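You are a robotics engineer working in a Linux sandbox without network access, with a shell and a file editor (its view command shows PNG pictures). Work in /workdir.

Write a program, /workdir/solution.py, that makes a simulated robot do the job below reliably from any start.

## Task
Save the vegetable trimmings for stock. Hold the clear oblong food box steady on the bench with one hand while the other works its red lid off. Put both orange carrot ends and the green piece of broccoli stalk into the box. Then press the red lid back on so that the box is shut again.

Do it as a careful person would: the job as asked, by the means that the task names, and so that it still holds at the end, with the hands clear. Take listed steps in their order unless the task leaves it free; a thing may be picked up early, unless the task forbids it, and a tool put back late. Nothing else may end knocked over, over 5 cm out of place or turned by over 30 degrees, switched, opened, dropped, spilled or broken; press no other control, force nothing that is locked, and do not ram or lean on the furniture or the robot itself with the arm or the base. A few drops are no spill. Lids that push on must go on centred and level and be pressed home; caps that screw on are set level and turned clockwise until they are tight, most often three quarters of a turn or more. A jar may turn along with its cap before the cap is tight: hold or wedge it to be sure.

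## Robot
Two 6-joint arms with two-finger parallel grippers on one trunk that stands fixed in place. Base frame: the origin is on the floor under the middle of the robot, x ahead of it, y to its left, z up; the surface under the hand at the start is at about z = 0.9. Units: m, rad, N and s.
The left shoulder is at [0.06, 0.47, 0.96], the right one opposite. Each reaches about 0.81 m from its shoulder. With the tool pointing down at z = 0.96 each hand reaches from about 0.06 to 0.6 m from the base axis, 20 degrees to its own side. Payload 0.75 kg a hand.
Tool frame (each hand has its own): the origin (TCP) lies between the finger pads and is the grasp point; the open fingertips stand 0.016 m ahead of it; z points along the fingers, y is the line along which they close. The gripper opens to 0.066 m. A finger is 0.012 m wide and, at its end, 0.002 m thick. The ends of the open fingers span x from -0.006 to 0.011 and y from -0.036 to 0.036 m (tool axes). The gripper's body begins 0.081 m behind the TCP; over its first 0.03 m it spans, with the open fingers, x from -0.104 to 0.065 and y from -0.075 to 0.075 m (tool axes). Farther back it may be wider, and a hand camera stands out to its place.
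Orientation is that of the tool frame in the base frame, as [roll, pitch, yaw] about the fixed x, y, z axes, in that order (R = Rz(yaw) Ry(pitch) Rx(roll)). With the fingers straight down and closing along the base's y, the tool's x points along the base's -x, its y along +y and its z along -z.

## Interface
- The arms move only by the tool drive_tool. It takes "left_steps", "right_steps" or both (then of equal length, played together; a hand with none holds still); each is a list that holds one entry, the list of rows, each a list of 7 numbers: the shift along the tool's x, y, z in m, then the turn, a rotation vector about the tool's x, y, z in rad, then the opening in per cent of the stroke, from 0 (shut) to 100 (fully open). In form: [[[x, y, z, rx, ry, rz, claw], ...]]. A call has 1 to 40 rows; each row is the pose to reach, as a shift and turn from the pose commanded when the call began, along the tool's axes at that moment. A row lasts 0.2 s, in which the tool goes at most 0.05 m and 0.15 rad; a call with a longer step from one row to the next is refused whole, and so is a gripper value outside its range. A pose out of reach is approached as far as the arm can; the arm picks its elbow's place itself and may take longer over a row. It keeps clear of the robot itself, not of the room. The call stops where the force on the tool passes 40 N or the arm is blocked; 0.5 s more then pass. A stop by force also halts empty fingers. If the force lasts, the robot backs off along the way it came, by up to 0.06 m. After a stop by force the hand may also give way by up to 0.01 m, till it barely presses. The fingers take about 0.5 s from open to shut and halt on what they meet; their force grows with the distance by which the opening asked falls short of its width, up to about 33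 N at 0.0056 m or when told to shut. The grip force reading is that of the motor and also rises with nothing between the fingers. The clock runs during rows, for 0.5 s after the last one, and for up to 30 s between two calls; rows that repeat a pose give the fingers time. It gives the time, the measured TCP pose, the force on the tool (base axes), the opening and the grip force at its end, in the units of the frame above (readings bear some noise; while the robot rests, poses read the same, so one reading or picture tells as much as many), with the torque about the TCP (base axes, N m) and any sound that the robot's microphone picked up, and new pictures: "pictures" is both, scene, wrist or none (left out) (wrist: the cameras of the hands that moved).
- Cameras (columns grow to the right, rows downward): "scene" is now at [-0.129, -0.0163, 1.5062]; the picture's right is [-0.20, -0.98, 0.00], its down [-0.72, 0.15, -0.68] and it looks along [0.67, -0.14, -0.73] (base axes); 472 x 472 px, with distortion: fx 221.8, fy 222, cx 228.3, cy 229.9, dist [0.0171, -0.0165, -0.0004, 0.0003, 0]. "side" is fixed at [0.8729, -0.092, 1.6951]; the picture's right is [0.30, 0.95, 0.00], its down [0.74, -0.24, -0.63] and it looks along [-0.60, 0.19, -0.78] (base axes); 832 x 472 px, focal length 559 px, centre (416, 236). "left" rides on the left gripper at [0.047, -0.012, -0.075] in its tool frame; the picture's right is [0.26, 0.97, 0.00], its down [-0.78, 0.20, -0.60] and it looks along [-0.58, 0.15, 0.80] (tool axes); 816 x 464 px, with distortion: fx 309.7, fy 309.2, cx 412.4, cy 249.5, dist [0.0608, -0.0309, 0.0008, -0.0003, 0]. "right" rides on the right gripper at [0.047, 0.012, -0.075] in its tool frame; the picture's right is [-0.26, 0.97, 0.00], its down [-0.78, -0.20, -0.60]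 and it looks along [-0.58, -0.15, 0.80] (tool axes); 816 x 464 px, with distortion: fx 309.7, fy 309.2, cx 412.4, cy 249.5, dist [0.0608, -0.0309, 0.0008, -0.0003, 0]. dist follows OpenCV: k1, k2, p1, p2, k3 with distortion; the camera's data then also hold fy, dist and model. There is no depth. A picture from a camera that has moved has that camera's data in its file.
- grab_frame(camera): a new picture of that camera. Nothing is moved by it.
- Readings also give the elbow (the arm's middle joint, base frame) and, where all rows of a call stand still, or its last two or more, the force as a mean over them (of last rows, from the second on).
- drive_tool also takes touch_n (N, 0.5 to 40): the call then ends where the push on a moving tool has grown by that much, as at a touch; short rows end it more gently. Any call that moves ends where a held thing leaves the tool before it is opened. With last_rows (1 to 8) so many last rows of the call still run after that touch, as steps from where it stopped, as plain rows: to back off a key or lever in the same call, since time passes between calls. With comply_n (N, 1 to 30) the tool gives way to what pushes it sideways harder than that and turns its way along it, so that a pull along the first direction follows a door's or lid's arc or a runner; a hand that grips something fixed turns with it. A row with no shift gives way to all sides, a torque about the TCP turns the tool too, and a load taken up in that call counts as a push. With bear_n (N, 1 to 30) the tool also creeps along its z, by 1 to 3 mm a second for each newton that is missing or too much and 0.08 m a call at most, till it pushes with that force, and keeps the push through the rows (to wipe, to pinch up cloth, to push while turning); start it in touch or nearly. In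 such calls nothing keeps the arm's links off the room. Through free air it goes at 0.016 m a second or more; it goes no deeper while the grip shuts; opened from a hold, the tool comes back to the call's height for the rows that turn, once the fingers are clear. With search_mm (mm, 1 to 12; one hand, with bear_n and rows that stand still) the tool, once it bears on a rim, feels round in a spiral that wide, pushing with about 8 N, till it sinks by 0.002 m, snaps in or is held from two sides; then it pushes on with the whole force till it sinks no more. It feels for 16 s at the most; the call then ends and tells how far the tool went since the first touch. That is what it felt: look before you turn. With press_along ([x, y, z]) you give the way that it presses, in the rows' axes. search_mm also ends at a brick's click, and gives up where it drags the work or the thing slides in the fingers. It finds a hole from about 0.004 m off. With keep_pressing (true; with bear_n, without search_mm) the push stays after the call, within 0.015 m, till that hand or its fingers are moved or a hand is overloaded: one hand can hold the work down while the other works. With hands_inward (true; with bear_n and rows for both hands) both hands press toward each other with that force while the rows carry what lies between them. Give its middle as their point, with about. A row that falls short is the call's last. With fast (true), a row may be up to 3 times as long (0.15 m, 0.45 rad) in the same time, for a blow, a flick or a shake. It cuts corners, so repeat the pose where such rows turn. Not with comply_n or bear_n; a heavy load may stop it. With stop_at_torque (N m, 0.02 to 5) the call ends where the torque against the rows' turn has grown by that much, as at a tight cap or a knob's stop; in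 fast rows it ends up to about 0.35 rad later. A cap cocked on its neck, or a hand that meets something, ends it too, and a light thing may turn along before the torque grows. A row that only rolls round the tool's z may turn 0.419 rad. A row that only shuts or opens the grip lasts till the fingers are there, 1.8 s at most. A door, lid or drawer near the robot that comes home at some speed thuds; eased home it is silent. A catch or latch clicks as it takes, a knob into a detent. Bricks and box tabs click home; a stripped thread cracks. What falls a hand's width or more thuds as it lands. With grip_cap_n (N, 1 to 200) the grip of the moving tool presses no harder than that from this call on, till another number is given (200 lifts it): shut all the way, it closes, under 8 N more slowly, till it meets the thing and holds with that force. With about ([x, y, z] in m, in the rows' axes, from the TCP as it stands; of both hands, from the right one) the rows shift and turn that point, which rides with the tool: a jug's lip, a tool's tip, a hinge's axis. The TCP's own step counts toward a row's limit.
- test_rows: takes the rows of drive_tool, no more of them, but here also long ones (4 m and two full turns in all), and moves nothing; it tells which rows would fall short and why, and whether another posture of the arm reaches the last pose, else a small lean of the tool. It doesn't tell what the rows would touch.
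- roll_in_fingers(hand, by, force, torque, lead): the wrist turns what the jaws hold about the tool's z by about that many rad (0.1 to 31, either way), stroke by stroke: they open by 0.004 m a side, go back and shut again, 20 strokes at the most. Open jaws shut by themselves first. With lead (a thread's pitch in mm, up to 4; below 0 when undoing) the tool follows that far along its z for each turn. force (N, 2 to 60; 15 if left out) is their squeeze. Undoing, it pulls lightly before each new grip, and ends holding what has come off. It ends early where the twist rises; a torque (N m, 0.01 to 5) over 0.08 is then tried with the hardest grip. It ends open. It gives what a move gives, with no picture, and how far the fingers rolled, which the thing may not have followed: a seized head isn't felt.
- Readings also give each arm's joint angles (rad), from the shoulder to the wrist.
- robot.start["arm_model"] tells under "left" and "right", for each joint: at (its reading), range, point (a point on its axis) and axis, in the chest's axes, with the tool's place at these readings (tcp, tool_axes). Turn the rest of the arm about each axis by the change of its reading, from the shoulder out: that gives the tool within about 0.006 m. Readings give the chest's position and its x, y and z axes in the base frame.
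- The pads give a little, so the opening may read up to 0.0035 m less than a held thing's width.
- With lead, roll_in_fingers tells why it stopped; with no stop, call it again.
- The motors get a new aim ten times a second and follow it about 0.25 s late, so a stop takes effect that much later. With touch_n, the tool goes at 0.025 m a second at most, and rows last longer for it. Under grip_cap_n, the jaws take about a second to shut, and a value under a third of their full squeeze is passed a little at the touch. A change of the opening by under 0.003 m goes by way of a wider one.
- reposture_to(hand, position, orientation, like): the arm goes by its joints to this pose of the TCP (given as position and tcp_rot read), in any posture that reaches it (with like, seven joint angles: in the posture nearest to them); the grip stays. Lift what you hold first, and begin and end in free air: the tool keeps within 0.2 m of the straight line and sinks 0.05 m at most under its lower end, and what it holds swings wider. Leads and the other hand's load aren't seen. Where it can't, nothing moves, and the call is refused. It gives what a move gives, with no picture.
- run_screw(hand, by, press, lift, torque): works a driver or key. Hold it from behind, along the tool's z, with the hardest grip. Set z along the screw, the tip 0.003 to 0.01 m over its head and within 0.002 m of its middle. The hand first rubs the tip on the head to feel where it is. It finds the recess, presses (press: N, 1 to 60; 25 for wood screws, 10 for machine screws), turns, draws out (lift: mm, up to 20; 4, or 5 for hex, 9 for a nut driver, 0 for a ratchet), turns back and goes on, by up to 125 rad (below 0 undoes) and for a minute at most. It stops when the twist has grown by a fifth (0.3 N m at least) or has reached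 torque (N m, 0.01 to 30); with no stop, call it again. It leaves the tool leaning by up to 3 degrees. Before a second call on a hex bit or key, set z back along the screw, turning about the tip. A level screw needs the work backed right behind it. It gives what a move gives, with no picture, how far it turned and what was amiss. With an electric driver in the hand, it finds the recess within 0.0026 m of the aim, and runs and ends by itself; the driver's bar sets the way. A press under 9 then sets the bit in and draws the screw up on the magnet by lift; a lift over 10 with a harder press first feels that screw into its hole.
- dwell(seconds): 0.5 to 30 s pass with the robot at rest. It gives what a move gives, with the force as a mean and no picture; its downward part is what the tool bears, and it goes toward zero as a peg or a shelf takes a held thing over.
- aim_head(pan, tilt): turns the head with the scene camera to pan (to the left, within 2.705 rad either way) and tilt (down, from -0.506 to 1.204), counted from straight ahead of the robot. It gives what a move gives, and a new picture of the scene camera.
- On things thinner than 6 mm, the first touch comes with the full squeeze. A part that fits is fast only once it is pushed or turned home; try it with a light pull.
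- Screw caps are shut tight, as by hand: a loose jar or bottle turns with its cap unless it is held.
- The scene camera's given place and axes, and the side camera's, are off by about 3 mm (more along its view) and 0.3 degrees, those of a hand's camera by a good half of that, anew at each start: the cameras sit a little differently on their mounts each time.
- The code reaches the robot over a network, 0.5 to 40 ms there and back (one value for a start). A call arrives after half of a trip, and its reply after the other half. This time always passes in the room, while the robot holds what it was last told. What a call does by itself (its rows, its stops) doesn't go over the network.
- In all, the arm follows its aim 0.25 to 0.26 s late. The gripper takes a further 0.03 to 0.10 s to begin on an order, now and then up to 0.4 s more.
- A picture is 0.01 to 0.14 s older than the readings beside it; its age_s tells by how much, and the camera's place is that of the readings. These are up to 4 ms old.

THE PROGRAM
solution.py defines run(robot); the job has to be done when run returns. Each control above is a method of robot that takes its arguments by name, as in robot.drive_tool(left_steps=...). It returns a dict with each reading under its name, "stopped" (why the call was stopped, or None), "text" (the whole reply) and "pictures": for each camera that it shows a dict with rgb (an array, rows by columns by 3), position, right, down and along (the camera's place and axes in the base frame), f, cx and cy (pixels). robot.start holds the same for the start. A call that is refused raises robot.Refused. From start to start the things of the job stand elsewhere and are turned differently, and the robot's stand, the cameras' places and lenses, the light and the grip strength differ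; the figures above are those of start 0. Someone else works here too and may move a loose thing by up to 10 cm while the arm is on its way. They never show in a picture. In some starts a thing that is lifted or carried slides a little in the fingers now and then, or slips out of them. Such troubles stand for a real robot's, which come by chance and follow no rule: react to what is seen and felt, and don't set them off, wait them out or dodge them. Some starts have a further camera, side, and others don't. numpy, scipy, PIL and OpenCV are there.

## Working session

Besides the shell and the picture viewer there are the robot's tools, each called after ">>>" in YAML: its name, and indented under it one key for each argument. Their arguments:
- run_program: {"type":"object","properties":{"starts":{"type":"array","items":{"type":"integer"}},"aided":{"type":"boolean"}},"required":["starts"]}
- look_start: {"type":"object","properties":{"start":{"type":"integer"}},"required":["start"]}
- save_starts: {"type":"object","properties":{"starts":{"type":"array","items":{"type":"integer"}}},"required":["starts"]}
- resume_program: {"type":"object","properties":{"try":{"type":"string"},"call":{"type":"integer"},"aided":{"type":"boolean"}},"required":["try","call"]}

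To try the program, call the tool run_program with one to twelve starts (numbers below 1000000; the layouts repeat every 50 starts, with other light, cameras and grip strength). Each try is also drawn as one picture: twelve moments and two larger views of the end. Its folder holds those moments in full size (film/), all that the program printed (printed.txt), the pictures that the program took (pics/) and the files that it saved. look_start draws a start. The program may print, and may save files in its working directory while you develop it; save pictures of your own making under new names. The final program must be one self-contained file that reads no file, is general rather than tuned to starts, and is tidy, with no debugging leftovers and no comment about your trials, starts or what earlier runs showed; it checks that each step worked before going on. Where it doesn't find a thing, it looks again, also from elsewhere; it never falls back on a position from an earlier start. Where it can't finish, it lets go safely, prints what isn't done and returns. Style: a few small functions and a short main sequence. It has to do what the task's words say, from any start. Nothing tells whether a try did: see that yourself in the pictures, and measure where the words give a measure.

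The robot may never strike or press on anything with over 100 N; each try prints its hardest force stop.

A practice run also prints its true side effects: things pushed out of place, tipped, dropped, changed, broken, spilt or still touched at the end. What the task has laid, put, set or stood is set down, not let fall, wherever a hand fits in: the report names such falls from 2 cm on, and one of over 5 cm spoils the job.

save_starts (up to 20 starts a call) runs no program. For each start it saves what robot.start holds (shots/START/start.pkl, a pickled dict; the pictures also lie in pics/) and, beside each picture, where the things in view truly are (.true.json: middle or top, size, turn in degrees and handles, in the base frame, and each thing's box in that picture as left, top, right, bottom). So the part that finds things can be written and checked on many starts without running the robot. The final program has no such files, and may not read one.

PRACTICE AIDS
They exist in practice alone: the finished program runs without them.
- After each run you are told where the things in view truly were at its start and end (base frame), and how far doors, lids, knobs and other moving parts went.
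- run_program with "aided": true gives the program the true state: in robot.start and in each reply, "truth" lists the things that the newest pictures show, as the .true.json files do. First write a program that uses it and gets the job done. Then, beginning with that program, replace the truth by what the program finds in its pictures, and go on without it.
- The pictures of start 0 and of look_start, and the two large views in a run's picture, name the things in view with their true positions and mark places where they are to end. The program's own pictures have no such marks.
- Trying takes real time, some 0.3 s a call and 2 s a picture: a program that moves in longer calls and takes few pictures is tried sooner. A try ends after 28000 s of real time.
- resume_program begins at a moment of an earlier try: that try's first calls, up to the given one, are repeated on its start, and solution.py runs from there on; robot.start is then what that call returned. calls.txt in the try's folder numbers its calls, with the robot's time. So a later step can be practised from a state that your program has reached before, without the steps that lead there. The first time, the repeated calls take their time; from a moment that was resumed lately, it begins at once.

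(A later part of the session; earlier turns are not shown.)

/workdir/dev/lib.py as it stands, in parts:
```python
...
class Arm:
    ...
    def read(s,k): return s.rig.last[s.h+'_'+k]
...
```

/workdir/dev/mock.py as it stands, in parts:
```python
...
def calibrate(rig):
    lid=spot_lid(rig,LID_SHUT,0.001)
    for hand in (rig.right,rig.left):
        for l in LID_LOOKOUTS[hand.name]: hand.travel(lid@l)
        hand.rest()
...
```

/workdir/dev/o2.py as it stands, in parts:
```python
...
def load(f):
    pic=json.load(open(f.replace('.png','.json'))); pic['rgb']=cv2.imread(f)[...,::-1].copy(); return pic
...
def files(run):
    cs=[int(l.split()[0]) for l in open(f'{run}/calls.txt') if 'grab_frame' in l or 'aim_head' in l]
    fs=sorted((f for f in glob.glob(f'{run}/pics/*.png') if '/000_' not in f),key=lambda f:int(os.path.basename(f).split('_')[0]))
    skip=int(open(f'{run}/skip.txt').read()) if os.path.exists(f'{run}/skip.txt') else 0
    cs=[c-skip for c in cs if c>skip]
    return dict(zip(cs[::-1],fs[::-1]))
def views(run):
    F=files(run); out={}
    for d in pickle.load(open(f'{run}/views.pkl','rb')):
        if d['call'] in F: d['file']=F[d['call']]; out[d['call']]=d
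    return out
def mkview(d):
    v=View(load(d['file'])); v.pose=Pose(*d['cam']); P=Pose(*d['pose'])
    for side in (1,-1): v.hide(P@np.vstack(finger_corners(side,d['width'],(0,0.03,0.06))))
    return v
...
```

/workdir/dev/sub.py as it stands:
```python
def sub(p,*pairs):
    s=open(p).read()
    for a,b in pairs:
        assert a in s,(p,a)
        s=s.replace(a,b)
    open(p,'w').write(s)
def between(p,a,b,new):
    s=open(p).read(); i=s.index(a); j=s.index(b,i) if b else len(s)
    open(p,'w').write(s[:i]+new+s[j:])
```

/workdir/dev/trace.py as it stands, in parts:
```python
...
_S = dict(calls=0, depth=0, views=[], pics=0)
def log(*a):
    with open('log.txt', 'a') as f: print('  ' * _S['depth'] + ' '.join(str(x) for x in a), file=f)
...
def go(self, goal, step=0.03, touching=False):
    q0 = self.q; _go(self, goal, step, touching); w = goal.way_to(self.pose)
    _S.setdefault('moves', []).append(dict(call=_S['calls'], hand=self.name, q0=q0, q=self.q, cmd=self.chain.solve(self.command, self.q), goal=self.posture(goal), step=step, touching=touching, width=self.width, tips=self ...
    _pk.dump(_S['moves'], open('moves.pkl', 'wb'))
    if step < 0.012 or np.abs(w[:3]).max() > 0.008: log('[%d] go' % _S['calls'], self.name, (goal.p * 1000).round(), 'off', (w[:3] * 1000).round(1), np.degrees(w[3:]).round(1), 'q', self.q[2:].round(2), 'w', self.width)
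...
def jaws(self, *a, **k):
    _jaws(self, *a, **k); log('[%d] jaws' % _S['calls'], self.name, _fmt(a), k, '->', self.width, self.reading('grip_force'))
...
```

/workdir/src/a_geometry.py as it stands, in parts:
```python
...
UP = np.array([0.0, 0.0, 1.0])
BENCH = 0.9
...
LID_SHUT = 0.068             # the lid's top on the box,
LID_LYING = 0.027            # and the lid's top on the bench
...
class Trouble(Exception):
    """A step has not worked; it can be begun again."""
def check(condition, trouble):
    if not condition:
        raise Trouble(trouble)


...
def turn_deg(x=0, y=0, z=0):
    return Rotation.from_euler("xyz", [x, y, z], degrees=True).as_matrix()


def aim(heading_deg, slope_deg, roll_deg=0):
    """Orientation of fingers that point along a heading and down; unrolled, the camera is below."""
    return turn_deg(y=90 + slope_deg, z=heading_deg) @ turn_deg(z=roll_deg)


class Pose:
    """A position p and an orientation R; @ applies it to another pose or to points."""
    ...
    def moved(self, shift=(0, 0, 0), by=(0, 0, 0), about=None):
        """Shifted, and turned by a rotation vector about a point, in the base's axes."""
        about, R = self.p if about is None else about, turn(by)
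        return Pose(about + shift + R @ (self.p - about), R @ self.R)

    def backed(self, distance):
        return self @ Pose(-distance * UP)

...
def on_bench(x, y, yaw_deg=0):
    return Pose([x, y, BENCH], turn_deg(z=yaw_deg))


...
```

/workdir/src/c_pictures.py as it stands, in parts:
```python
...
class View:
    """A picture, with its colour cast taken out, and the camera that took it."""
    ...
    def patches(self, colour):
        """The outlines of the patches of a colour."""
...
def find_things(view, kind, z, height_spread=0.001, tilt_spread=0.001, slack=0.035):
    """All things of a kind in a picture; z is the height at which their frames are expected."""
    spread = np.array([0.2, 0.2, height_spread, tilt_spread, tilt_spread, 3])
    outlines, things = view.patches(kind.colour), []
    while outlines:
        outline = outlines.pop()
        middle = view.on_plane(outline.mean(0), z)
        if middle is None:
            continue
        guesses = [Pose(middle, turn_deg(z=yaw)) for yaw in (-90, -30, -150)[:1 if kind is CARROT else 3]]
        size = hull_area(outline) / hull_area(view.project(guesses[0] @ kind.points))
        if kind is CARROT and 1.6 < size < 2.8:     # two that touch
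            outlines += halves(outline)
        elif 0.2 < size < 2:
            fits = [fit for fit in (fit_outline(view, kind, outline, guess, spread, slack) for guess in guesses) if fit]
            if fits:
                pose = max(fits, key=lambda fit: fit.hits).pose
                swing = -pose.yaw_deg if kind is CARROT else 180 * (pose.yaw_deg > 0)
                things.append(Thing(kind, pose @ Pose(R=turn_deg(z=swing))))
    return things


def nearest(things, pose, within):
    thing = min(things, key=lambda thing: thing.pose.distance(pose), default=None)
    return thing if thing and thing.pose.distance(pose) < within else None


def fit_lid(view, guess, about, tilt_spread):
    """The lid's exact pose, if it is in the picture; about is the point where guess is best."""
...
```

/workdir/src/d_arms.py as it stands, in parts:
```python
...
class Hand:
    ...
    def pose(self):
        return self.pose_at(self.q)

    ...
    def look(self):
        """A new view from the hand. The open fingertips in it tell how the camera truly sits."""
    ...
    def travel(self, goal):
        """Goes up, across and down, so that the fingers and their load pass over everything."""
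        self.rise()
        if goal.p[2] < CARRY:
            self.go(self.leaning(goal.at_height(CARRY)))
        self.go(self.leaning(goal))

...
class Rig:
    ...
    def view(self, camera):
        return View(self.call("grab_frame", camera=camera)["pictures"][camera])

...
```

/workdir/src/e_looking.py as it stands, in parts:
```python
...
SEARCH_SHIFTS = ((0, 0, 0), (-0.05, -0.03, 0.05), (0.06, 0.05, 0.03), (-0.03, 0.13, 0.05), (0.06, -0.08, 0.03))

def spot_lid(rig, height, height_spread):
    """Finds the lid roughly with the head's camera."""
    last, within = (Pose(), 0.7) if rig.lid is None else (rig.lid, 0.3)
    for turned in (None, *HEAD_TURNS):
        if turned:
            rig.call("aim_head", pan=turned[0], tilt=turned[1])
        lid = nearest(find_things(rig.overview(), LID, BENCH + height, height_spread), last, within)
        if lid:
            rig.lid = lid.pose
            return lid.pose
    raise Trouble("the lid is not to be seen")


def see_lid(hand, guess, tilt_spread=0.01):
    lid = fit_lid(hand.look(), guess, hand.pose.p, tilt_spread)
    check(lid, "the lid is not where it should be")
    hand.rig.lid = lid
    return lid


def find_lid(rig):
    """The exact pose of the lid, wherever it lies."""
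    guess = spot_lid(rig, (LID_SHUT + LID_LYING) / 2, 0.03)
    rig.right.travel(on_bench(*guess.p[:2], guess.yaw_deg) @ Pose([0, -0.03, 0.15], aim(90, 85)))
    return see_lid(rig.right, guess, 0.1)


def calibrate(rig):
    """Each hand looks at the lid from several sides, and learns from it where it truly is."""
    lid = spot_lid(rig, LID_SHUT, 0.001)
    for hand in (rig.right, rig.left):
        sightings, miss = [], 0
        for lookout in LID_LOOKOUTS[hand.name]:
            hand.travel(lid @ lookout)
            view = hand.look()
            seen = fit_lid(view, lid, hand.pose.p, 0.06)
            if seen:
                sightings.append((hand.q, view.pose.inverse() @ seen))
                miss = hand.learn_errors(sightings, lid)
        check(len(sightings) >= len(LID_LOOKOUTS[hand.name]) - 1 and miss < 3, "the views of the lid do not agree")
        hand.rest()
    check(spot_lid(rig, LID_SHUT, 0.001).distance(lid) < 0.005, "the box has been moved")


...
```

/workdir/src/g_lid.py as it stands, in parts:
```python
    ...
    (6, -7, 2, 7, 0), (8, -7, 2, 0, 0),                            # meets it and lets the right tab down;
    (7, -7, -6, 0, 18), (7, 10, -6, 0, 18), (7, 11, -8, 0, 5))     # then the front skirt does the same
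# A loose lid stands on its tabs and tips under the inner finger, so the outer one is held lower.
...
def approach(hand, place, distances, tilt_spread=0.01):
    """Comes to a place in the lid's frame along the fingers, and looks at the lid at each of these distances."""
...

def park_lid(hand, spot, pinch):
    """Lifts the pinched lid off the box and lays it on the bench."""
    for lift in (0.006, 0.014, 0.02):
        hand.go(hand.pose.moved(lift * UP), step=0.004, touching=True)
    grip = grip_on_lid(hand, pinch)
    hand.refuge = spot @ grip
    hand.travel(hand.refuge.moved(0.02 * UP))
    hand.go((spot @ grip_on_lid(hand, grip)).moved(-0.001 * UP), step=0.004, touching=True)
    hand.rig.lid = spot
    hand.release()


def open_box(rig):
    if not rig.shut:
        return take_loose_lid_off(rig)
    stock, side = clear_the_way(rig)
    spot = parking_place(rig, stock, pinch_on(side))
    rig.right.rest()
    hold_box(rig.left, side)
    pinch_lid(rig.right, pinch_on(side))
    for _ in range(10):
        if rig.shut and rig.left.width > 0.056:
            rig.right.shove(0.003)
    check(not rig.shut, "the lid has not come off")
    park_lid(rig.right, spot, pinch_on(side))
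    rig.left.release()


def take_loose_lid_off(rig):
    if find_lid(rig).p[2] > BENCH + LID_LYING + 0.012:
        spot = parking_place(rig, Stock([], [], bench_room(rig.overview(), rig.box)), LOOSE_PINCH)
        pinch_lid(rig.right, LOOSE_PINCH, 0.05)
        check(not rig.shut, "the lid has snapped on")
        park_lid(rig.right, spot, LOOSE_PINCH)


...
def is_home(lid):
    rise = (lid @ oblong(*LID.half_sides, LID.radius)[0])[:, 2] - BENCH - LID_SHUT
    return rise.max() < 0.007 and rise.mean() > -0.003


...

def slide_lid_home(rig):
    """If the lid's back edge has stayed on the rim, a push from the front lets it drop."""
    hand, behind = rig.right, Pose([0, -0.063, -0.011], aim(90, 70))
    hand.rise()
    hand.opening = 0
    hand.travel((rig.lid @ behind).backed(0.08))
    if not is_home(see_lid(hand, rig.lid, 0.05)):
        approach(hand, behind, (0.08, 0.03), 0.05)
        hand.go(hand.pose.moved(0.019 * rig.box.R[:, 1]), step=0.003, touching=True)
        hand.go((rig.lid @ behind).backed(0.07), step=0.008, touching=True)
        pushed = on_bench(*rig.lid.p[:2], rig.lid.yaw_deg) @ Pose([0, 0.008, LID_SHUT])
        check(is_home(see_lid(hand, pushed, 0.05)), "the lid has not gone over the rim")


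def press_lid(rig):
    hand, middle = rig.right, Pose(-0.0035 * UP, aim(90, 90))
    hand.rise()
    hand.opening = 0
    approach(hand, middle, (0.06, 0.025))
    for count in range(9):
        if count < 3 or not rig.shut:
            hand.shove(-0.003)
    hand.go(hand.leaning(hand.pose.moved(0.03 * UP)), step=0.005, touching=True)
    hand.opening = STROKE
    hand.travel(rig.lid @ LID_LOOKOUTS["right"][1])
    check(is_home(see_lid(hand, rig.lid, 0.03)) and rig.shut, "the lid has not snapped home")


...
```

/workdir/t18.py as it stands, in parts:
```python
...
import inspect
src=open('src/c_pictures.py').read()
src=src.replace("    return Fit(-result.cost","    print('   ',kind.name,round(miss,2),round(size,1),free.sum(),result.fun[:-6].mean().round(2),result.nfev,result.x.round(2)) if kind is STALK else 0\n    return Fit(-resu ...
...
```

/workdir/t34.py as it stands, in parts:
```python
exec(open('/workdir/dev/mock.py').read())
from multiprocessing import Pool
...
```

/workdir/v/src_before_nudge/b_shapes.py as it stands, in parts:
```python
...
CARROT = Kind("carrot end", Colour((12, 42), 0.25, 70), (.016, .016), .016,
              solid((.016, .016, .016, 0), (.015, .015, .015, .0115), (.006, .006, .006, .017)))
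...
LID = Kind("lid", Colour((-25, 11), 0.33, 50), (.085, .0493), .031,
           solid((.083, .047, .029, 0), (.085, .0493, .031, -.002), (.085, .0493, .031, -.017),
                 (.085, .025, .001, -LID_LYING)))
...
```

```bash
cd /workdir && cp -r src src_041 && cat > /tmp/ed.py <<'EOF'
exec(open('/workdir/dev/sub.py').read())
g='src/g_lid.py'
between(g,'def slide_lid_home(','def press_lid(','')
sub(g,("        slide_lid_home(rig)\n",""),("(7, 11, -8, 0, 5))     #","(7, 11, -6, 0, 4))     #"),
('''    approach(hand, middle, (0.06, 0.025))
''','''    hand.travel((rig.lid @ middle).backed(0.07))
    check(is_home(see_lid(hand, rig.lid, 0.05)), "the lid has not gone over the rim")
    approach(hand, middle, (0.06, 0.025))
'''),
('''        check(not rig.shut, "the lid has snapped on")
''',''),
('''        hand.go(hand.pose.moved(lift * UP), step=0.004, touching=True)
''','''        check(not hand.rig.shut, "the lid has not come off")
        hand.go(hand.pose.moved(lift * UP), step=0.004, touching=True)
'''),
('''    check(not rig.shut, "the lid has not come off")
    park_lid''','''    park_lid'''))
e='src/e_looking.py'
sub(e,("def spot_lid(rig, height, height_spread):","def spot_lid(rig, height=LID_SHUT, height_spread=0.001, tilt_spread=0.001):"),
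("LID, BENCH + height, height_spread), last","LID, BENCH + height, height_spread, tilt_spread), last"),
("spot_lid(rig, (LID_SHUT + LID_LYING) / 2, 0.03)","spot_lid(rig, (LID_SHUT + LID_LYING) / 2, 0.03, 0.1)"),
("spot_lid(rig, LID_SHUT, 0.001)","spot_lid(rig)"))
sub('dev/mock.py',("spot_lid(rig,LID_SHUT,0.001)","spot_lid(rig)"))
EOF
python3 /tmp/ed.py && cat > dev/e25.py <<'EOF'

_park = park_lid
def park_lid(hand, spot, pinch):
    if _S.get('done'): return _park(hand, spot, pinch)
    _S['done'] = 1
    r = np.random.default_rng(int(abs(hand.pose.p[0]) * 1e6) % 9973); share = r.uniform(0.08, 0.75)
    for lift in (0.006, 0.014, 0.02): hand.go(hand.pose.moved(lift * UP), step=0.004, touching=True)
    hand.refuge = spot @ pinch
    way = spot.p - hand.rig.box.p
    hand.travel(hand.pose.moved(share * way * [1, 1, 0] + [r.uniform(-.015, .015), 0, 0]))
    log('DROP at share', round(share, 2))
    hand.jaws(hand.width + 0.003); hand.jaws(0)
    raise Trouble('injected slip')
def fill_box(rig): pass
EOF
./build.sh dev/trace.py dev/e25.py
```

```text
(no output)
```

>>> run_program:
  starts: [100,101,108,110,111,119,126,134]
  aided: true

```text
start 100: the program ran to its end; ended at 228 s after 150 calls; force stops 0; side effects: none; picture: runs/042_start100/film.png
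truly, at the start (base frame, m): food box middle [0.36, -0.142, 0.93], turned -90.0 degrees; carrot end middle [0.446, -0.118, 0.908], turned -151.0 degrees; broccoli stalk middle [0.321, 0.084, 0.909], turned -32.0 degrees; carrot end middle [0.54, -0.091, 0.908], turned 0.0 degrees; lid middle [0.36, -0.142, 0.959], turned -90.0 degrees; coffee mug middle [0.58, -0.431, 0.947], turned 110.0 degrees; sponge middle [0.585, 0.298, 0.916]
truly, at the end (base frame, m): food box middle [0.369, -0.148, 0.93], turned -90.0 degrees; carrot end middle [0.444, -0.117, 0.908], turned -151.0 degrees; broccoli stalk middle [0.321, 0.084, 0.909], turned -32.0 degrees; carrot end middle [0.54, -0.091, 0.908], turned 0.0 degrees; coffee mug middle [0.58, -0.431, 0.947], turned 110.0 degrees; lid middle [0.369, -0.148, 0.959], turned -90.0 degrees; worn scouring pad middle [0.6, 0.5, 0.905]; sponge middle [0.585, 0.298, 0.916]
truly, parts that move: dial turns from 0 (shut) to 355 (open) degrees: 0 at the start, 0 to 0 on the way, 0 at the end; top drawer slides from 0 (shut) to 420 (open) mm: 0 at the start, 0 to 0 on the way, 0 at the end; left cupboard door turns from 0 (shut) to 95 (open) degrees: 0 at the start, 0 to 0 on the way, 0 at the end
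open_box: injected slip
open_box: the lid is not where it should be
open_box: a move was stopped in row 1 (right hand): the held thing left the tool; the commanded pose is now the measured one
The trimmings are in the box and the box is shut.

start 101: the program ran to its end; ended at 213 s after 136 calls; force stops 0; side effects: none; picture: runs/042_start101/film.png
truly, at the start (base frame, m): food box middle [0.31, -0.2, 0.93], turned -90.0 degrees; carrot end middle [0.437, -0.19, 0.908], turned 178.0 degrees; broccoli stalk middle [0.283, -0.029, 0.909], turned 50.0 degrees; carrot end middle [0.371, 0.084, 0.908], turned 56.0 degrees; lid middle [0.31, -0.2, 0.959], turned -90.0 degrees; worn scouring pad middle [0.55, 0.45, 0.905]; coffee mug middle [0.53, -0.49, 0.947], turned 110.0 degrees; sponge middle [0.535, 0.24, 0.916]; plastic tumbler middle [0.715, -0.32, 0.946], turned -90.0 degrees
truly, at the end (base frame, m): food box middle [0.324, -0.21, 0.93], turned -90.0 degrees; carrot end middle [0.437, -0.19, 0.908], turned 178.0 degrees; broccoli stalk middle [0.283, -0.029, 0.909], turned 50.0 degrees; carrot end middle [0.371, 0.084, 0.908], turned 56.0 degrees; lid middle [0.324, -0.21, 0.959], turned -90.0 degrees; coffee mug middle [0.53, -0.49, 0.947], turned 110.0 degrees; worn scouring pad middle [0.55, 0.45, 0.905]; sponge middle [0.535, 0.24, 0.916]; saucepan lid middle [0.682, -0.51, 1.015], turned 115.0 degrees; saucepan middle [0.647, -0.435, 0.949], turned 115.0 degrees
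truly, parts that move: dial turns from 0 (shut) to 355 (open) degrees: 0 at the start, 0 to 0 on the way, 0 at the end; top drawer slides from 0 (shut) to 420 (open) mm: 0 at the start, 0 to 0 on the way, 0 at the end; left cupboard door turns from 0 (shut) to 95 (open) degrees: 0 at the start, 0 to 0 on the way, 0 at the end
open_box: injected slip
The trimmings are in the box and the box is shut.

start 108: the program ran to its end; ended at 218 s after 137 calls; force stops 0; side effects: none; picture: runs/042_start108/film.png
truly, at the start (base frame, m): food box middle [0.36, -0.15, 0.93], turned -90.0 degrees; carrot end middle [0.486, -0.149, 0.908], turned 33.0 degrees; broccoli stalk middle [0.492, -0.034, 0.909], turned 172.0 degrees; carrot end middle [0.459, 0.053, 0.908], turned 52.0 degrees; lid middle [0.36, -0.15, 0.959], turned -90.0 degrees; worn scouring pad middle [0.6, 0.5, 0.905]; sponge middle [0.585, 0.29, 0.916]; coffee mug middle [0.58, -0.44, 0.947], turned 110.0 degrees
truly, at the end (base frame, m): food box middle [0.373, -0.152, 0.93], turned -86.0 degrees; carrot end middle [0.486, -0.149, 0.908], turned 33.0 degrees; broccoli stalk middle [0.492, -0.034, 0.909], turned 172.0 degrees; carrot end middle [0.459, 0.053, 0.908], turned 52.0 degrees; coffee mug middle [0.58, -0.44, 0.947], turned 110.0 degrees; lid middle [0.373, -0.152, 0.959], turned -86.0 degrees; worn scouring pad middle [0.6, 0.5, 0.905]; sponge middle [0.585, 0.29, 0.916]
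truly, parts that move: dial turns from 0 (shut) to 355 (open) degrees: 0 at the start, 0 to 0 on the way, 0 at the end; top drawer slides from 0 (shut) to 420 (open) mm: 0 at the start, 0 to 0 on the way, 0 at the end; left cupboard door turns from 0 (shut) to 95 (open) degrees: 0 at the start, 0 to 0 on the way, 0 at the end
open_box: injected slip
The trimmings are in the box and the box is shut.

start 110: the program ran to its end; ended at 216 s after 137 calls; force stops 0; side effects: none; picture: runs/042_start110/film.png
truly, at the start (base frame, m): food box middle [0.324, -0.15, 0.93], turned -90.0 degrees; carrot end middle [0.457, -0.029, 0.908], turned 36.0 degrees; broccoli stalk middle [0.354, -0.021, 0.909], turned 176.0 degrees; carrot end middle [0.359, 0.069, 0.908], turned 176.0 degrees; lid middle [0.324, -0.15, 0.959], turned -90.0 degrees; worn scouring pad middle [0.55, 0.45, 0.905]; sponge middle [0.549, 0.29, 0.916]; coffee mug middle [0.544, -0.44, 0.947], turned 110.0 degrees
truly, at the end (base frame, m): food box middle [0.334, -0.152, 0.93], turned -88.0 degrees; carrot end middle [0.457, -0.029, 0.908], turned 36.0 degrees; broccoli stalk middle [0.354, -0.021, 0.909], turned 176.0 degrees; carrot end middle [0.359, 0.069, 0.908], turned 176.0 degrees; coffee mug middle [0.544, -0.44, 0.947], turned 110.0 degrees; lid middle [0.334, -0.152, 0.959], turned -88.0 degrees; worn scouring pad middle [0.55, 0.45, 0.905]; sponge middle [0.549, 0.29, 0.916]; saucepan lid middle [0.696, -0.46, 1.015], turned 115.0 degrees
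truly, parts that move: dial turns from 0 (shut) to 355 (open) degrees: 0 at the start, 0 to 0 on the way, 0 at the end; top drawer slides from 0 (shut) to 420 (open) mm: 0 at the start, 0 to 0 on the way, 0 at the end; left cupboard door turns from 0 (shut) to 95 (open) degrees: 0 at the start, 0 to 0 on the way, 0 at the end
open_box: injected slip
The trimmings are in the box and the box is shut.

start 111: the program ran to its end; ended at 208 s after 137 calls; force stops 0; side effects: none; picture: runs/042_start111/film.png
truly, at the start (base frame, m): food box middle [0.36, -0.215, 0.93], turned -90.0 degrees; carrot end middle [0.463, -0.25, 0.908], turned -173.0 degrees; broccoli stalk middle [0.458, -0.077, 0.909], turned -46.0 degrees; carrot end middle [0.428, 0.044, 0.908], turned 41.0 degrees; lid middle [0.36, -0.215, 0.959], turned -90.0 degrees; worn scouring pad middle [0.6, 0.45, 0.905]; coffee mug middle [0.58, -0.505, 0.947], turned 110.0 degrees; sponge middle [0.585, 0.225, 0.916]
truly, at the end (base frame, m): food box middle [0.38, -0.211, 0.93], turned -97.0 degrees; carrot end middle [0.463, -0.25, 0.908], turned -173.0 degrees; broccoli stalk middle [0.458, -0.077, 0.909], turned -46.0 degrees; carrot end middle [0.428, 0.044, 0.908], turned 41.0 degrees; lid middle [0.38, -0.211, 0.959], turned -97.0 degrees; coffee mug middle [0.58, -0.505, 0.947], turned 110.0 degrees; worn scouring pad middle [0.6, 0.45, 0.905]
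truly, parts that move: dial turns from 0 (shut) to 355 (open) degrees: 0 at the start, 0 to 0 on the way, 0 at the end; top drawer slides from 0 (shut) to 420 (open) mm: 0 at the start, 0 to 0 on the way, 0 at the end; left cupboard door turns from 0 (shut) to 95 (open) degrees: 0 at the start, 0 to 0 on the way, 0 at the end
open_box: injected slip
The trimmings are in the box and the box is shut.

start 119: the program ran to its end; ended at 149 s after 93 calls; force stops 0; side effects: none; picture: runs/042_start119/film.png
truly, at the start (base frame, m): food box middle [0.31, -0.196, 0.93], turned -90.0 degrees; carrot end middle [0.477, -0.189, 0.908], turned 64.0 degrees; broccoli stalk middle [0.288, 0.075, 0.909], turned 68.0 degrees; carrot end middle [0.42, 0.027, 0.908], turned -162.0 degrees; lid middle [0.31, -0.196, 0.959], turned -90.0 degrees; worn scouring pad middle [0.55, 0.45, 0.905]; sponge middle [0.535, 0.244, 0.916]; coffee mug middle [0.53, -0.486, 0.947], turned 110.0 degrees
truly, at the end (base frame, m): food box middle [0.316, -0.201, 0.93], turned -92.0 degrees; carrot end middle [0.477, -0.189, 0.908], turned 64.0 degrees; broccoli stalk middle [0.288, 0.075, 0.909], turned 68.0 degrees; carrot end middle [0.42, 0.027, 0.908], turned -162.0 degrees; lid middle [0.374, -0.284, 0.938], turned -115.0 degrees; coffee mug middle [0.53, -0.486, 0.947], turned 110.0 degrees; worn scouring pad middle [0.55, 0.45, 0.905]; sponge middle [0.535, 0.244, 0.916]; saucepan lid middle [0.682, -0.506, 1.015], turned 115.0 degrees; saucepan middle [0.647, -0.431, 0.949], turned 115.0 degrees
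truly, parts that move: dial turns from 0 (shut) to 355 (open) degrees: 0 at the start, 0 to 0 on the way, 0 at the end; top drawer slides from 0 (shut) to 420 (open) mm: 0 at the start, 0 to 0 on the way, 0 at the end; left cupboard door turns from 0 (shut) to 95 (open) degrees: 0 at the start, 0 to 0 on the way, 0 at the end
open_box: injected slip
open_box: the lid is not where it should be
open_box: the lid is not where it should be
open_box: the lid is not where it should be
open_box: the lid is not where it should be
open_box: the lid is not where it should be
Not done: take the lid off, put the trimmings in, press the lid on

start 126: the program ran to its end; ended at 220 s after 137 calls; force stops 0; side effects: none; picture: runs/042_start126/film.png
truly, at the start (base frame, m): food box middle [0.31, -0.169, 0.93], turned -90.0 degrees; carrot end middle [0.522, -0.14, 0.908], turned 30.0 degrees; broccoli stalk middle [0.458, -0.103, 0.909], turned 91.0 degrees; carrot end middle [0.456, 0.016, 0.908], turned 109.0 degrees; lid middle [0.31, -0.169, 0.959], turned -90.0 degrees; coffee mug middle [0.53, -0.458, 0.947], turned 110.0 degrees; worn scouring pad middle [0.55, 0.45, 0.905]; sponge middle [0.535, 0.271, 0.916]; saucepan lid middle [0.682, -0.479, 1.015], turned 115.0 degrees
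truly, at the end (base frame, m): food box middle [0.318, -0.177, 0.93], turned -88.0 degrees; carrot end middle [0.522, -0.14, 0.908], turned 30.0 degrees; broccoli stalk middle [0.458, -0.103, 0.909], turned 91.0 degrees; carrot end middle [0.456, 0.016, 0.908], turned 109.0 degrees; coffee mug middle [0.53, -0.458, 0.947], turned 110.0 degrees; lid middle [0.318, -0.177, 0.959], turned -89.0 degrees; worn scouring pad middle [0.55, 0.45, 0.905]; sponge middle [0.535, 0.271, 0.916]; saucepan lid middle [0.682, -0.479, 1.015], turned 115.0 degrees; saucepan middle [0.647, -0.404, 0.949], turned 115.0 degrees
truly, parts that move: dial turns from 0 (shut) to 355 (open) degrees: 0 at the start, 0 to 0 on the way, 0 at the end; top drawer slides from 0 (shut) to 420 (open) mm: 0 at the start, 0 to 0 on the way, 0 at the end; left cupboard door turns from 0 (shut) to 95 (open) degrees: 0 at the start, 0 to 0 on the way, 0 at the end
open_box: injected slip
The trimmings are in the box and the box is shut.

start 134: the program ran to its end; ended at 204 s after 136 calls; force stops 0; side effects: none; picture: runs/042_start134/film.png
truly, at the start (base frame, m): food box middle [0.36, -0.195, 0.93], turned -90.0 degrees; carrot end middle [0.467, -0.157, 0.908], turned -99.0 degrees; broccoli stalk middle [0.401, 0.064, 0.909], turned -51.0 degrees; carrot end middle [0.458, -0.03, 0.908], turned 45.0 degrees; lid middle [0.36, -0.195, 0.959], turned -90.0 degrees; worn scouring pad middle [0.6, 0.45, 0.905]; sponge middle [0.585, 0.245, 0.916]
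truly, at the end (base frame, m): food box middle [0.373, -0.201, 0.93], turned -89.0 degrees; carrot end middle [0.467, -0.157, 0.908], turned -99.0 degrees; broccoli stalk middle [0.401, 0.064, 0.909], turned -51.0 degrees; carrot end middle [0.458, -0.03, 0.908], turned 45.0 degrees; lid middle [0.373, -0.201, 0.959], turned -89.0 degrees; coffee mug middle [0.58, -0.485, 0.947], turned 110.0 degrees; worn scouring pad middle [0.6, 0.45, 0.905]; sponge middle [0.585, 0.245, 0.916]
truly, parts that move: dial turns from 0 (shut) to 355 (open) degrees: 0 at the start, 0 to 0 on the way, 0 at the end; top drawer slides from 0 (shut) to 420 (open) mm: 0 at the start, 0 to 0 on the way, 0 at the end; left cupboard door turns from 0 (shut) to 95 (open) degrees: 0 at the start, 0 to 0 on the way, 0 at the end
open_box: injected slip
The trimmings are in the box and the box is shut.
```

```bash
cd /workdir && for s in 100 101 108 110 111 119 126 134; do echo == $s; awk '/DROP/{f=1} /> shut_box/{f=0} f' runs/042_start$s/log.txt | grep -E "DROP|TRUE|spot_lid|TROUBLE|fit_lid" | sed -E 's/\| (car|bro) \[[^]]*\] y-?[0-9]+ t[0-9]+ //g' | head -$([ $s = 100 -o $s = 119 ] && echo 18 || echo 5) | cut -c1-150; done; python3 t35.py 'runs/042*'; cat show.py; grep -n "look right" runs/042_start119/log.txt | tail -5;  grep -n "look right" runs/042_start100/log.txt | sed -n 8,16p
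```

```text
== 100
  DROP at share 0.21
  !! TROUBLE injected slip
       [70] TRUE foo [ 361 -146  930] y-89 t0 | lid [ 430 -208  938] y-111 t40
    = spot_lid [ 439.  -214.7  942.6] y-85.3 t37.3 
    = fit_lid  
    !! TROUBLE the lid is not where it should be
    = spot_lid [ 442.4 -216.2  939.6] y-87.1 t37.4 
    = fit_lid [ 436.3 -212.6  943.9] y-111.2 t41.1 
      = fit_lid [ 437.1 -213.3  944.3] y-111.8 t41.1 
      = fit_lid [ 436.4 -213.5  944.7] y-111.5 t40.4 
      = fit_lid [ 436.5 -213.2  944.6] y-111.5 t40.2 
         [93] TRUE foo [ 359 -144  930] y-89 t0 | lid [ 429 -205  977] y-108 t38
      = fit_lid [ 434.1 -210.3  984.3] y-108.5 t37.1 
      !! TROUBLE a move was stopped in row 1 (right hand): the held thing left the tool; the commanded pose is now the measured one
       [99] TRUE foo [ 359 -144  930] y-89 t0 | lid [ 370 -350  918] y-99 t0
    = spot_lid [ 360.2 -347.2  938.5] y-95.6 t3.3 
    = fit_lid [ 370.8 -352.1  925.1] y-98.6 t1.0 
== 101
  DROP at share 0.13
  !! TROUBLE injected slip
       [64] TRUE foo [ 308 -204  930] y-89 t0 | lid [ 304 -240  966] y-88 t10
    = spot_lid [ 282.2 -238.5  981.7] y-70.9 t15.2 
    = fit_lid [ 301.  -239.3  975.5] y-88.2 t9.3 
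== 108
  DROP at share 0.49
  !! TROUBLE injected slip
       [65] TRUE foo [ 358 -154  930] y-88 t0 | lid [ 361 -265  948] y-89 t21
    = spot_lid [ 375.  -273.9  932.3] y-102.7 t16.0 
    = fit_lid [ 357.7 -265.6  954.9] y-89.3 t20.5 
== 110
  DROP at share 0.27
  !! TROUBLE injected slip
       [65] TRUE foo [ 323 -154  930] y-89 t0 | lid [ 328 -266  948] y-87 t21
    = spot_lid [ 286.9 -249.3 1000.8] y-74.9 t26.4 
    = fit_lid [ 328.7 -268.9  957. ] y-86.7 t21.4 
== 111
  DROP at share 0.32
  !! TROUBLE injected slip
       [63] TRUE foo [ 366 -220  930] y-92 t0 | lid [ 371 -324  950] y-82 t22
    = spot_lid [ 369.7 -325.5  953.2] y-81.8 t22.4 
    = fit_lid [ 369.5 -324.1  958.1] y-80.8 t21.0 
== 119
  DROP at share 0.31
  !! TROUBLE injected slip
       [64] TRUE foo [ 316 -201  930] y-92 t0 | lid [ 374 -284  938] y-115 t40
    = spot_lid [ 391.9 -292.3  936.8] y-142.9 t41.2 
    = fit_lid  
    !! TROUBLE the lid is not where it should be
    = spot_lid [ 388.3 -295.1  938.2] y-94.1 t38.0 
    = fit_lid  
    !! TROUBLE the lid is not where it should be
    = spot_lid [ 392.6 -298.2  934.2] y-94.5 t40.2 
    = fit_lid  
    !! TROUBLE the lid is not where it should be
    = spot_lid [ 391.9 -292.3  936.8] y-142.9 t41.2 
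    = fit_lid  
    !! TROUBLE the lid is not where it should be
    = spot_lid [ 393.3 -293.1  935.4] y-142.3 t41.3 
    = fit_lid  
    !! TROUBLE the lid is not where it should be
== 126
  DROP at share 0.36
  !! TROUBLE injected slip
       [65] TRUE foo [ 307 -174  930] y-89 t0 | lid [ 303 -274  951] y-98 t22
    = spot_lid [ 323.2 -282.9  934.9] y-121.6 t9.6 
    = fit_lid [ 305.2 -278.4  958.2] y-98.6 t22.4 
== 134
  DROP at share 0.31
  !! TROUBLE injected slip
       [64] TRUE foo [ 363 -199  930] y-91 t0 | lid [ 385 -294  952] y-108 t28
    = spot_lid [ 398.6 -304.   949.9] y-106.4 t26.6 
    = fit_lid [ 390.1 -299.2  959.7] y-108.3 t27.8 
042_start100 true-seen xy [-1.6  2.8] z -1.9 boxz -0.7 yaw -0.8 zoff [1.  1.2 2.4 2.8 3.7 2.6 2.1]   lid [ 351 -133 1001] y-90 t7 
042_start101 true-seen xy [-1.8  0.6] z -1.5 boxz -0.6 yaw -0.7 zoff [ 1.1 -1.3 -0.6  0.6  0.5 -0.5  0.1]   lid [ 306 -190 1001] y-90 t5 
042_start108 true-seen xy [-2.2  1.5] z -1.5 boxz -0.2 yaw -0.2 zoff [-2.   1.5  2.2  2.1  2.9  2.   3. ]   lid [ 356 -135 1007] y-87 t8 
042_start110 true-seen xy [-4.   3.4] z -2.5 boxz 2.1 yaw 1.2 zoff [-3.   2.   5.9  5.3  5.4  2.6  2.9]   lid [ 314 -133 1008] y-88 t6 
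042_start111 true-seen xy [-0.5  1.1] z -0.9 boxz -0.4 yaw 1.5 zoff [ 3.7 -2.2 -1.4  0.2  1.2 -1.  -0.6]   lid [ 365 -192 1004] y-97 t8 
042_start126 true-seen xy [-1.4  2. ] z -1.7 boxz -1.0 yaw -0.9 zoff [-2.  -0.1  0.3  0.6  0.1  0.3  1.1]   lid [ 300 -158 1008] y-89 t8 
042_start134 true-seen xy [-0.9 -0.3] z -0.9 boxz -1.6 yaw 0.1 zoff [-0.4 -0.1  1.   2.6  3.2  1.7  0.4]   lid [ 358 -185 1008] y-90 t7 
exec(open('/workdir/dev/o2.py').read())
# show.py out cols scale run:call ...
ims=[]
for a in sys.argv[4:]:
    r,cs=a.split(':'); r=glob.glob(f'runs/{r}')[0]; V=views(r)
    for c in cs.split(','):
        f=files(r)[int(c)]
        v=mkview(V[int(c)]) if int(c) in V else View(load(f)); im=bgr(v)
        for k in(CARROT,STALK):
            for th in find_things(v,k,BENCH): dots(im,v,th.pose@k.points,(255,0,0))
        d=V.get(int(c))
        if d and d['box'] and not d['shut']: dots(im,v,Pose(*d['box'])@box_edges(0)[0],(0,0,255))
        sc=float(sys.argv[3]); ims.append(label(cv2.resize(im,None,fx=sc,fy=sc,interpolation=cv2.INTER_AREA if sc<1 else cv2.INTER_CUBIC),r[5:]+' '+c))
grid(ims,int(sys.argv[2]),sys.argv[1])
90:    [66] look right
99:    [72] look right
108:    [78] look right
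117:    [84] look right
126:    [90] look right
39:      [29] look right
62:    [44] look right
65:    [46] look right
68:    [48] look right
95:    [72] look right
104:    [78] look right
108:      [82] look right
111:      [84] look right
114:      [86] look right
```

```bash
cd /workdir && python3 show.py v/a.png 2 0.8 042_start119:66,72 042_start100:72,78
```

```text
(no output)
```

View /workdir/v/a.png

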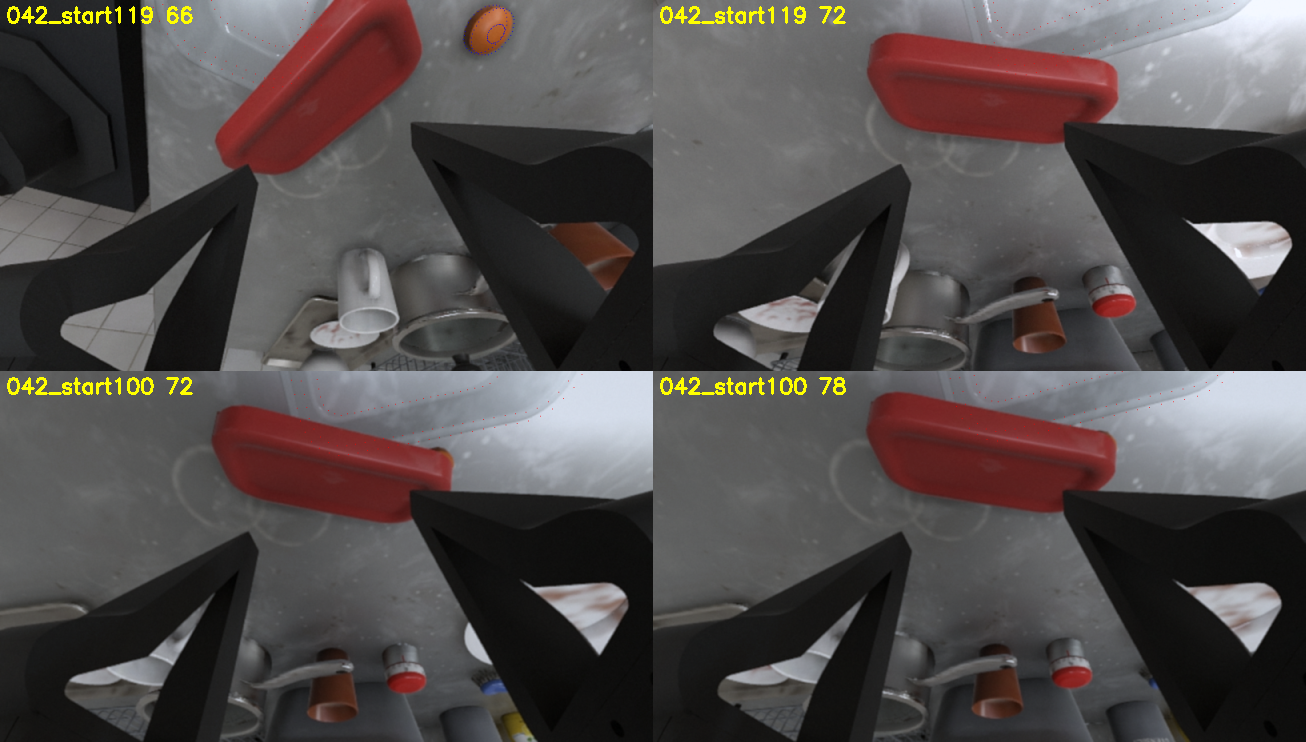

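```bash
cd /workdir && cat > /tmp/ed.py <<'EOF'
exec(open('/workdir/dev/sub.py').read())
c='src/c_pictures.py'
sub(c,('''        guesses = [Pose(middle, turn_deg(z=yaw)) for yaw in (-90, -30, -150)[:1 if kind is CARROT else 3]]
''','''        guesses = [Pose(middle, turn_deg(x=lean, z=yaw)) for lean, yaw in product(leans, yaws)]
'''),('''    outlines, things = view.patches(kind.colour), []
''','''    yaws, leans = (-90,) if kind is CARROT else (-90, -30, -150), (0, -35, 35) if tilt_spread > 0.2 else (0,)
    outlines, things = view.patches(kind.colour), []
'''))
between('src/e_looking.py','def find_lid(','def calibrate(','''def find_lid(rig):
    """The exact pose of the lid, wherever it lies or leans."""
    guess = spot_lid(rig, (LID_SHUT + LID_LYING) / 2, 0.02, 0.3)
    for shift in SEARCH_SHIFTS:
        rig.right.travel((on_bench(*guess.p[:2], -90) @ Pose([0, 0, 0.15], aim(90, 88))).moved(shift))
        lid = fit_lid(rig.right.look(), guess, guess.p, 0.3)
        if lid:
            rig.lid = lid
            return lid
    raise Trouble("the lid is not to be seen from close by")


''')
EOF
python3 /tmp/ed.py && cat > t36.py <<'EOF'
exec(open('/workdir/dev/o2.py').read())
import re
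def tilt(P): return np.degrees(np.arccos(P.R[2,2]))
def S(P): return '-' if P is None else '%s y%d t%d'%((P.p*1000).round(),P.yaw_deg,tilt(P))
for run in sorted(sum((glob.glob(a) for a in sys.argv[1:]),[])):
    L=open(run+'/log.txt').read().split('\n'); V=views(run); F=files(run)
    for i,l in enumerate(L):
        if '> take_loose_lid_off' in l:
            c=int(next(re.search(r'\[(\d+)\] look',x).group(1) for x in L[i:] if '] look' in x)); sc=max(k for k in F if k<c and 'scene' in F[k])
            t=[t for t in V[c]['truth'] if t['name']=='lid'][0]
            t0=time.time(); g=nearest(find_things(View(load(F[sc])),LID,BENCH+0.0475,0.02,0.3),Pose(t['centre']),0.3)
            lid=g and fit_lid(mkview(V[c]),g.pose,g.pose.p,0.3)
            print(run[5:],c,t['centre'],t['yaw'],t['tilt'],'| scene',S(g and g.pose),'| wrist',S(lid),'%.1fs'%(time.time()-t0))
EOF
OMP_NUM_THREADS=1 python3 t36.py 'runs/042*' 'runs/041*' 'runs/035*'
```

```text
035_start1 138 [0.323, -0.437, 0.918] -88.0 0 | scene [ 310. -426.  943.] y-85 t2 | wrist [ 322. -437.  925.] y-88 t2 0.7s
035_start11 64 [0.363, -0.227, 0.964] -95.0 4 | scene [ 361. -223.  975.] y-94 t4 | wrist [ 363. -224.  973.] y-95 t3 0.7s
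035_start11 91 [0.378, -0.47, 0.918] -89.0 0 | scene [ 369. -461.  937.] y-86 t2 | wrist [ 378. -468.  927.] y-89 t2 0.7s
035_start11 177 [0.378, -0.47, 0.918] -89.0 0 | scene [ 370. -462.  936.] y-86 t2 | wrist [ 378. -468.  928.] y-89 t2 0.7s
035_start13 179 [0.325, -0.499, 0.918] -89.0 0 | scene [ 311. -488.  939.] y-86 t2 | wrist [ 320. -498.  927.] y-89 t3 0.6s
035_start21 173 [0.325, -0.369, 0.918] -90.0 0 | scene [ 312. -366.  940.] y-87 t2 | wrist [ 322. -373.  927.] y-89 t2 0.7s
035_start5 150 [0.323, -0.422, 0.918] -90.0 0 | scene [ 314. -414.  935.] y-87 t2 | wrist [ 322. -420.  927.] y-89 t2 0.6s
035_start5 191 [0.327, -0.198, 0.968] -93.0 7 | scene [ 326. -198.  974.] y-91 t8 | wrist [ 325. -197.  977.] y-92 t7 0.7s
035_start5 254 [0.348, -0.198, 0.968] -91.0 10 | scene [ 346. -196.  976.] y-91 t9 | wrist [ 345. -196.  977.] y-91 t9 0.7s
035_start5 319 [0.378, -0.207, 0.967] -95.0 7 | scene [ 376. -206.  974.] y-95 t8 | wrist [ 376. -206.  976.] y-95 t5 0.7s
035_start6 157 [0.376, -0.425, 0.918] -89.0 0 | scene [ 363. -414.  946.] y-85 t3 | wrist [ 380. -425.  929.] y-89 t2 0.7s
035_start6 198 [0.375, -0.201, 0.966] -93.0 10 | scene [ 370. -197.  984.] y-93 t11 | wrist [ 379. -200.  977.] y-93 t5 0.7s
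035_start6 262 [0.397, -0.209, 0.968] -95.0 10 | scene [ 395. -206.  984.] y-95 t13 | wrist [ 402. -209.  979.] y-95 t7 0.7s
035_start7 178 [0.374, -0.414, 0.918] -88.0 0 | scene [ 360. -406.  942.] y-84 t3 | wrist [ 373. -416.  926.] y-88 t2 0.6s
035_start8 156 [0.378, -0.389, 0.918] -90.0 0 | scene [ 369. -377.  939.] y-86 t3 | wrist [ 379. -385.  926.] y-89 t3 0.8s
035_start9 177 [0.323, -0.43, 0.918] -89.0 0 | scene [ 317. -420.  940.] y-86 t3 | wrist [ 328. -429.  928.] y-88 t3 0.6s
035_start9 196 [0.324, -0.426, 0.918] -88.0 0 | scene [ 319. -417.  938.] y-85 t3 | wrist [ 328. -425.  928.] y-87 t2 0.6s
035_start9 215 [0.322, -0.408, 0.918] -85.0 0 | scene [ 312. -396.  945.] y-81 t2 | wrist [ 326. -407.  928.] y-84 t2 0.8s
035_start9 256 [0.325, -0.205, 0.968] -88.0 9 | scene [ 326. -203.  977.] y-89 t10 | wrist [ 326. -203.  977.] y-88 t8 0.6s
041_start50 138 [0.376, -0.38, 0.918] -94.0 0 | scene [ 365. -375.  939.] y-91 t3 | wrist [ 376. -381.  926.] y-93 t2 0.6s
041_start52 152 [0.334, -0.483, 0.918] -81.0 0 | scene [ 327. -478.  936.] y-78 t1 | wrist [ 334. -486.  928.] y-80 t2 1.0s
041_start54 212 [0.374, -0.35, 0.918] -89.0 0 | scene [ 368. -346.  940.] y-86 t2 | wrist [ 378. -352.  927.] y-88 t2 0.6s
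041_start60 136 [0.321, -0.39, 0.918] -89.0 0 | scene [ 308. -382.  938.] y-86 t3 | wrist [ 318. -390.  927.] y-89 t2 0.6s
041_start67 151 [0.323, -0.435, 0.918] -88.0 0 | scene [ 313. -426.  944.] y-85 t3 | wrist [ 325. -436.  928.] y-88 t2 0.6s
041_start68 153 [0.321, -0.42, 0.918] -90.0 0 | scene [ 313. -413.  937.] y-86 t3 | wrist [ 322. -420.  928.] y-89 t2 0.6s
041_start69 136 [0.325, -0.436, 0.918] -90.0 0 | scene [ 326. -438.  928.] y-85 t5 | wrist [ 326. -436.  927.] y-90 t2 0.7s
041_start72 178 [0.324, -0.42, 0.918] -90.0 0 | scene [ 316. -414.  945.] y-87 t2 | wrist [ 329. -423.  927.] y-89 t2 0.6s
041_start73 150 [0.327, -0.499, 0.918] -91.0 0 | scene [ 317. -491.  936.] y-87 t3 | wrist [ 324. -498.  928.] y-90 t2 0.6s
041_start73 180 [0.311, -0.27, 0.965] -91.0 10 | scene [ 307. -268.  972.] y-91 t10 | wrist [ 306. -267.  974.] y-91 t8 0.6s
041_start74 148 [0.324, -0.437, 0.918] -91.0 0 | scene [ 318. -437.  936.] y-89 t2 | wrist [ 326. -442.  928.] y-90 t3 0.7s
041_start76 135 [0.324, -0.407, 0.918] -90.0 0 | scene [ 319. -401.  938.] y-86 t3 | wrist [ 327. -408.  927.] y-90 t3 0.6s
041_start77 136 [0.328, -0.439, 0.918] -90.0 0 | scene [ 316. -430.  939.] y-86 t2 | wrist [ 325. -439.  926.] y-89 t3 0.6s
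042_start100 72 [0.43, -0.208, 0.938] -111.0 40 | scene [ 440. -215.  942.] y-86 t40 | wrist [ 437. -212.  944.] y-111 t41 0.6s
042_start100 78 [0.43, -0.208, 0.938] -111.0 40 | scene [ 455. -219.  929.] y-118 t43 | wrist [ 436. -212.  944.] y-111 t41 0.8s
042_start100 101 [0.37, -0.35, 0.918] -99.0 0 | scene [ 358. -346.  940.] y-94 t4 | wrist [ 371. -352.  926.] y-98 t3 0.6s
042_start100 105 [0.37, -0.35, 0.918] -99.0 0 | scene [ 359. -346.  940.] y-95 t3 | wrist [ 371. -351.  926.] y-98 t3 0.6s
042_start101 66 [0.304, -0.24, 0.966] -88.0 10 | scene [ 292. -241.  969.] y-80 t22 | wrist [ 301. -239.  976.] y-88 t8 0.7s
042_start101 92 [0.329, -0.485, 0.918] -91.0 0 | scene [ 318. -476.  936.] y-88 t2 | wrist [ 324. -485.  927.] y-91 t2 0.7s
042_start108 67 [0.361, -0.265, 0.948] -89.0 21 | scene [ 346. -263.  964.] y-86 t24 | wrist [ 357. -266.  955.] y-89 t20 0.6s
042_start108 93 [0.376, -0.48, 0.918] -91.0 0 | scene [ 359. -470.  941.] y-87 t2 | wrist [ 373. -479.  926.] y-90 t2 0.6s
042_start110 67 [0.328, -0.266, 0.948] -87.0 21 | scene [ 288. -250.  999.] y-75 t26 | wrist [ 329. -269.  957.] y-86 t21 0.7s
042_start110 93 [0.385, -0.478, 0.918] -90.0 0 | scene [ 372. -468.  944.] y-87 t3 | wrist [ 385. -480.  928.] y-89 t3 0.6s
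042_start111 65 [0.371, -0.324, 0.95] -82.0 22 | scene [ 367. -325.  955.] y-81 t23 | wrist [ 369. -324.  958.] y-80 t20 0.7s
042_start111 91 [0.376, -0.544, 0.918] -90.0 0 | scene [ 365. -530.  939.] y-86 t2 | wrist [ 377. -541.  928.] y-89 t2 0.6s
042_start119 66 [0.374, -0.284, 0.938] -115.0 40 | scene [ 402. -299.  926.] y-135 t42 | wrist [ 381. -291.  945.] y-115 t40 0.7s
042_start119 72 [0.374, -0.284, 0.938] -115.0 40 | scene [ 399. -297.  931.] y-116 t43 | wrist [ 382. -290.  945.] y-115 t40 0.9s
042_start119 78 [0.374, -0.284, 0.938] -115.0 40 | scene [ 399. -297.  929.] y-137 t42 | wrist [ 382. -291.  945.] y-115 t40 0.9s
042_start119 84 [0.374, -0.284, 0.938] -115.0 40 | scene [ 402. -299.  926.] y-135 t42 | wrist [ 381. -291.  946.] y-115 t40 0.6s
042_start119 90 [0.374, -0.284, 0.938] -115.0 40 | scene [ 401. -298.  928.] y-136 t42 | wrist [ 381. -291.  946.] y-115 t40 0.7s
042_start126 67 [0.303, -0.274, 0.951] -98.0 22 | scene [ 296. -275.  967.] y-95 t24 | wrist [ 305. -278.  958.] y-98 t22 0.7s
042_start126 93 [0.333, -0.495, 0.918] -89.0 0 | scene [ 324. -487.  943.] y-86 t2 | wrist [ 334. -497.  927.] y-88 t2 0.6s
042_start134 66 [0.385, -0.294, 0.952] -108.0 28 | scene [ 398. -304.  950.] y-106 t27 | wrist [ 390. -299.  960.] y-108 t28 0.7s
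042_start134 92 [0.379, -0.51, 0.918] -90.0 0 | scene [ 371. -500.  941.] y-85 t3 | wrist [ 381. -513.  927.] y-90 t2 0.7s
```

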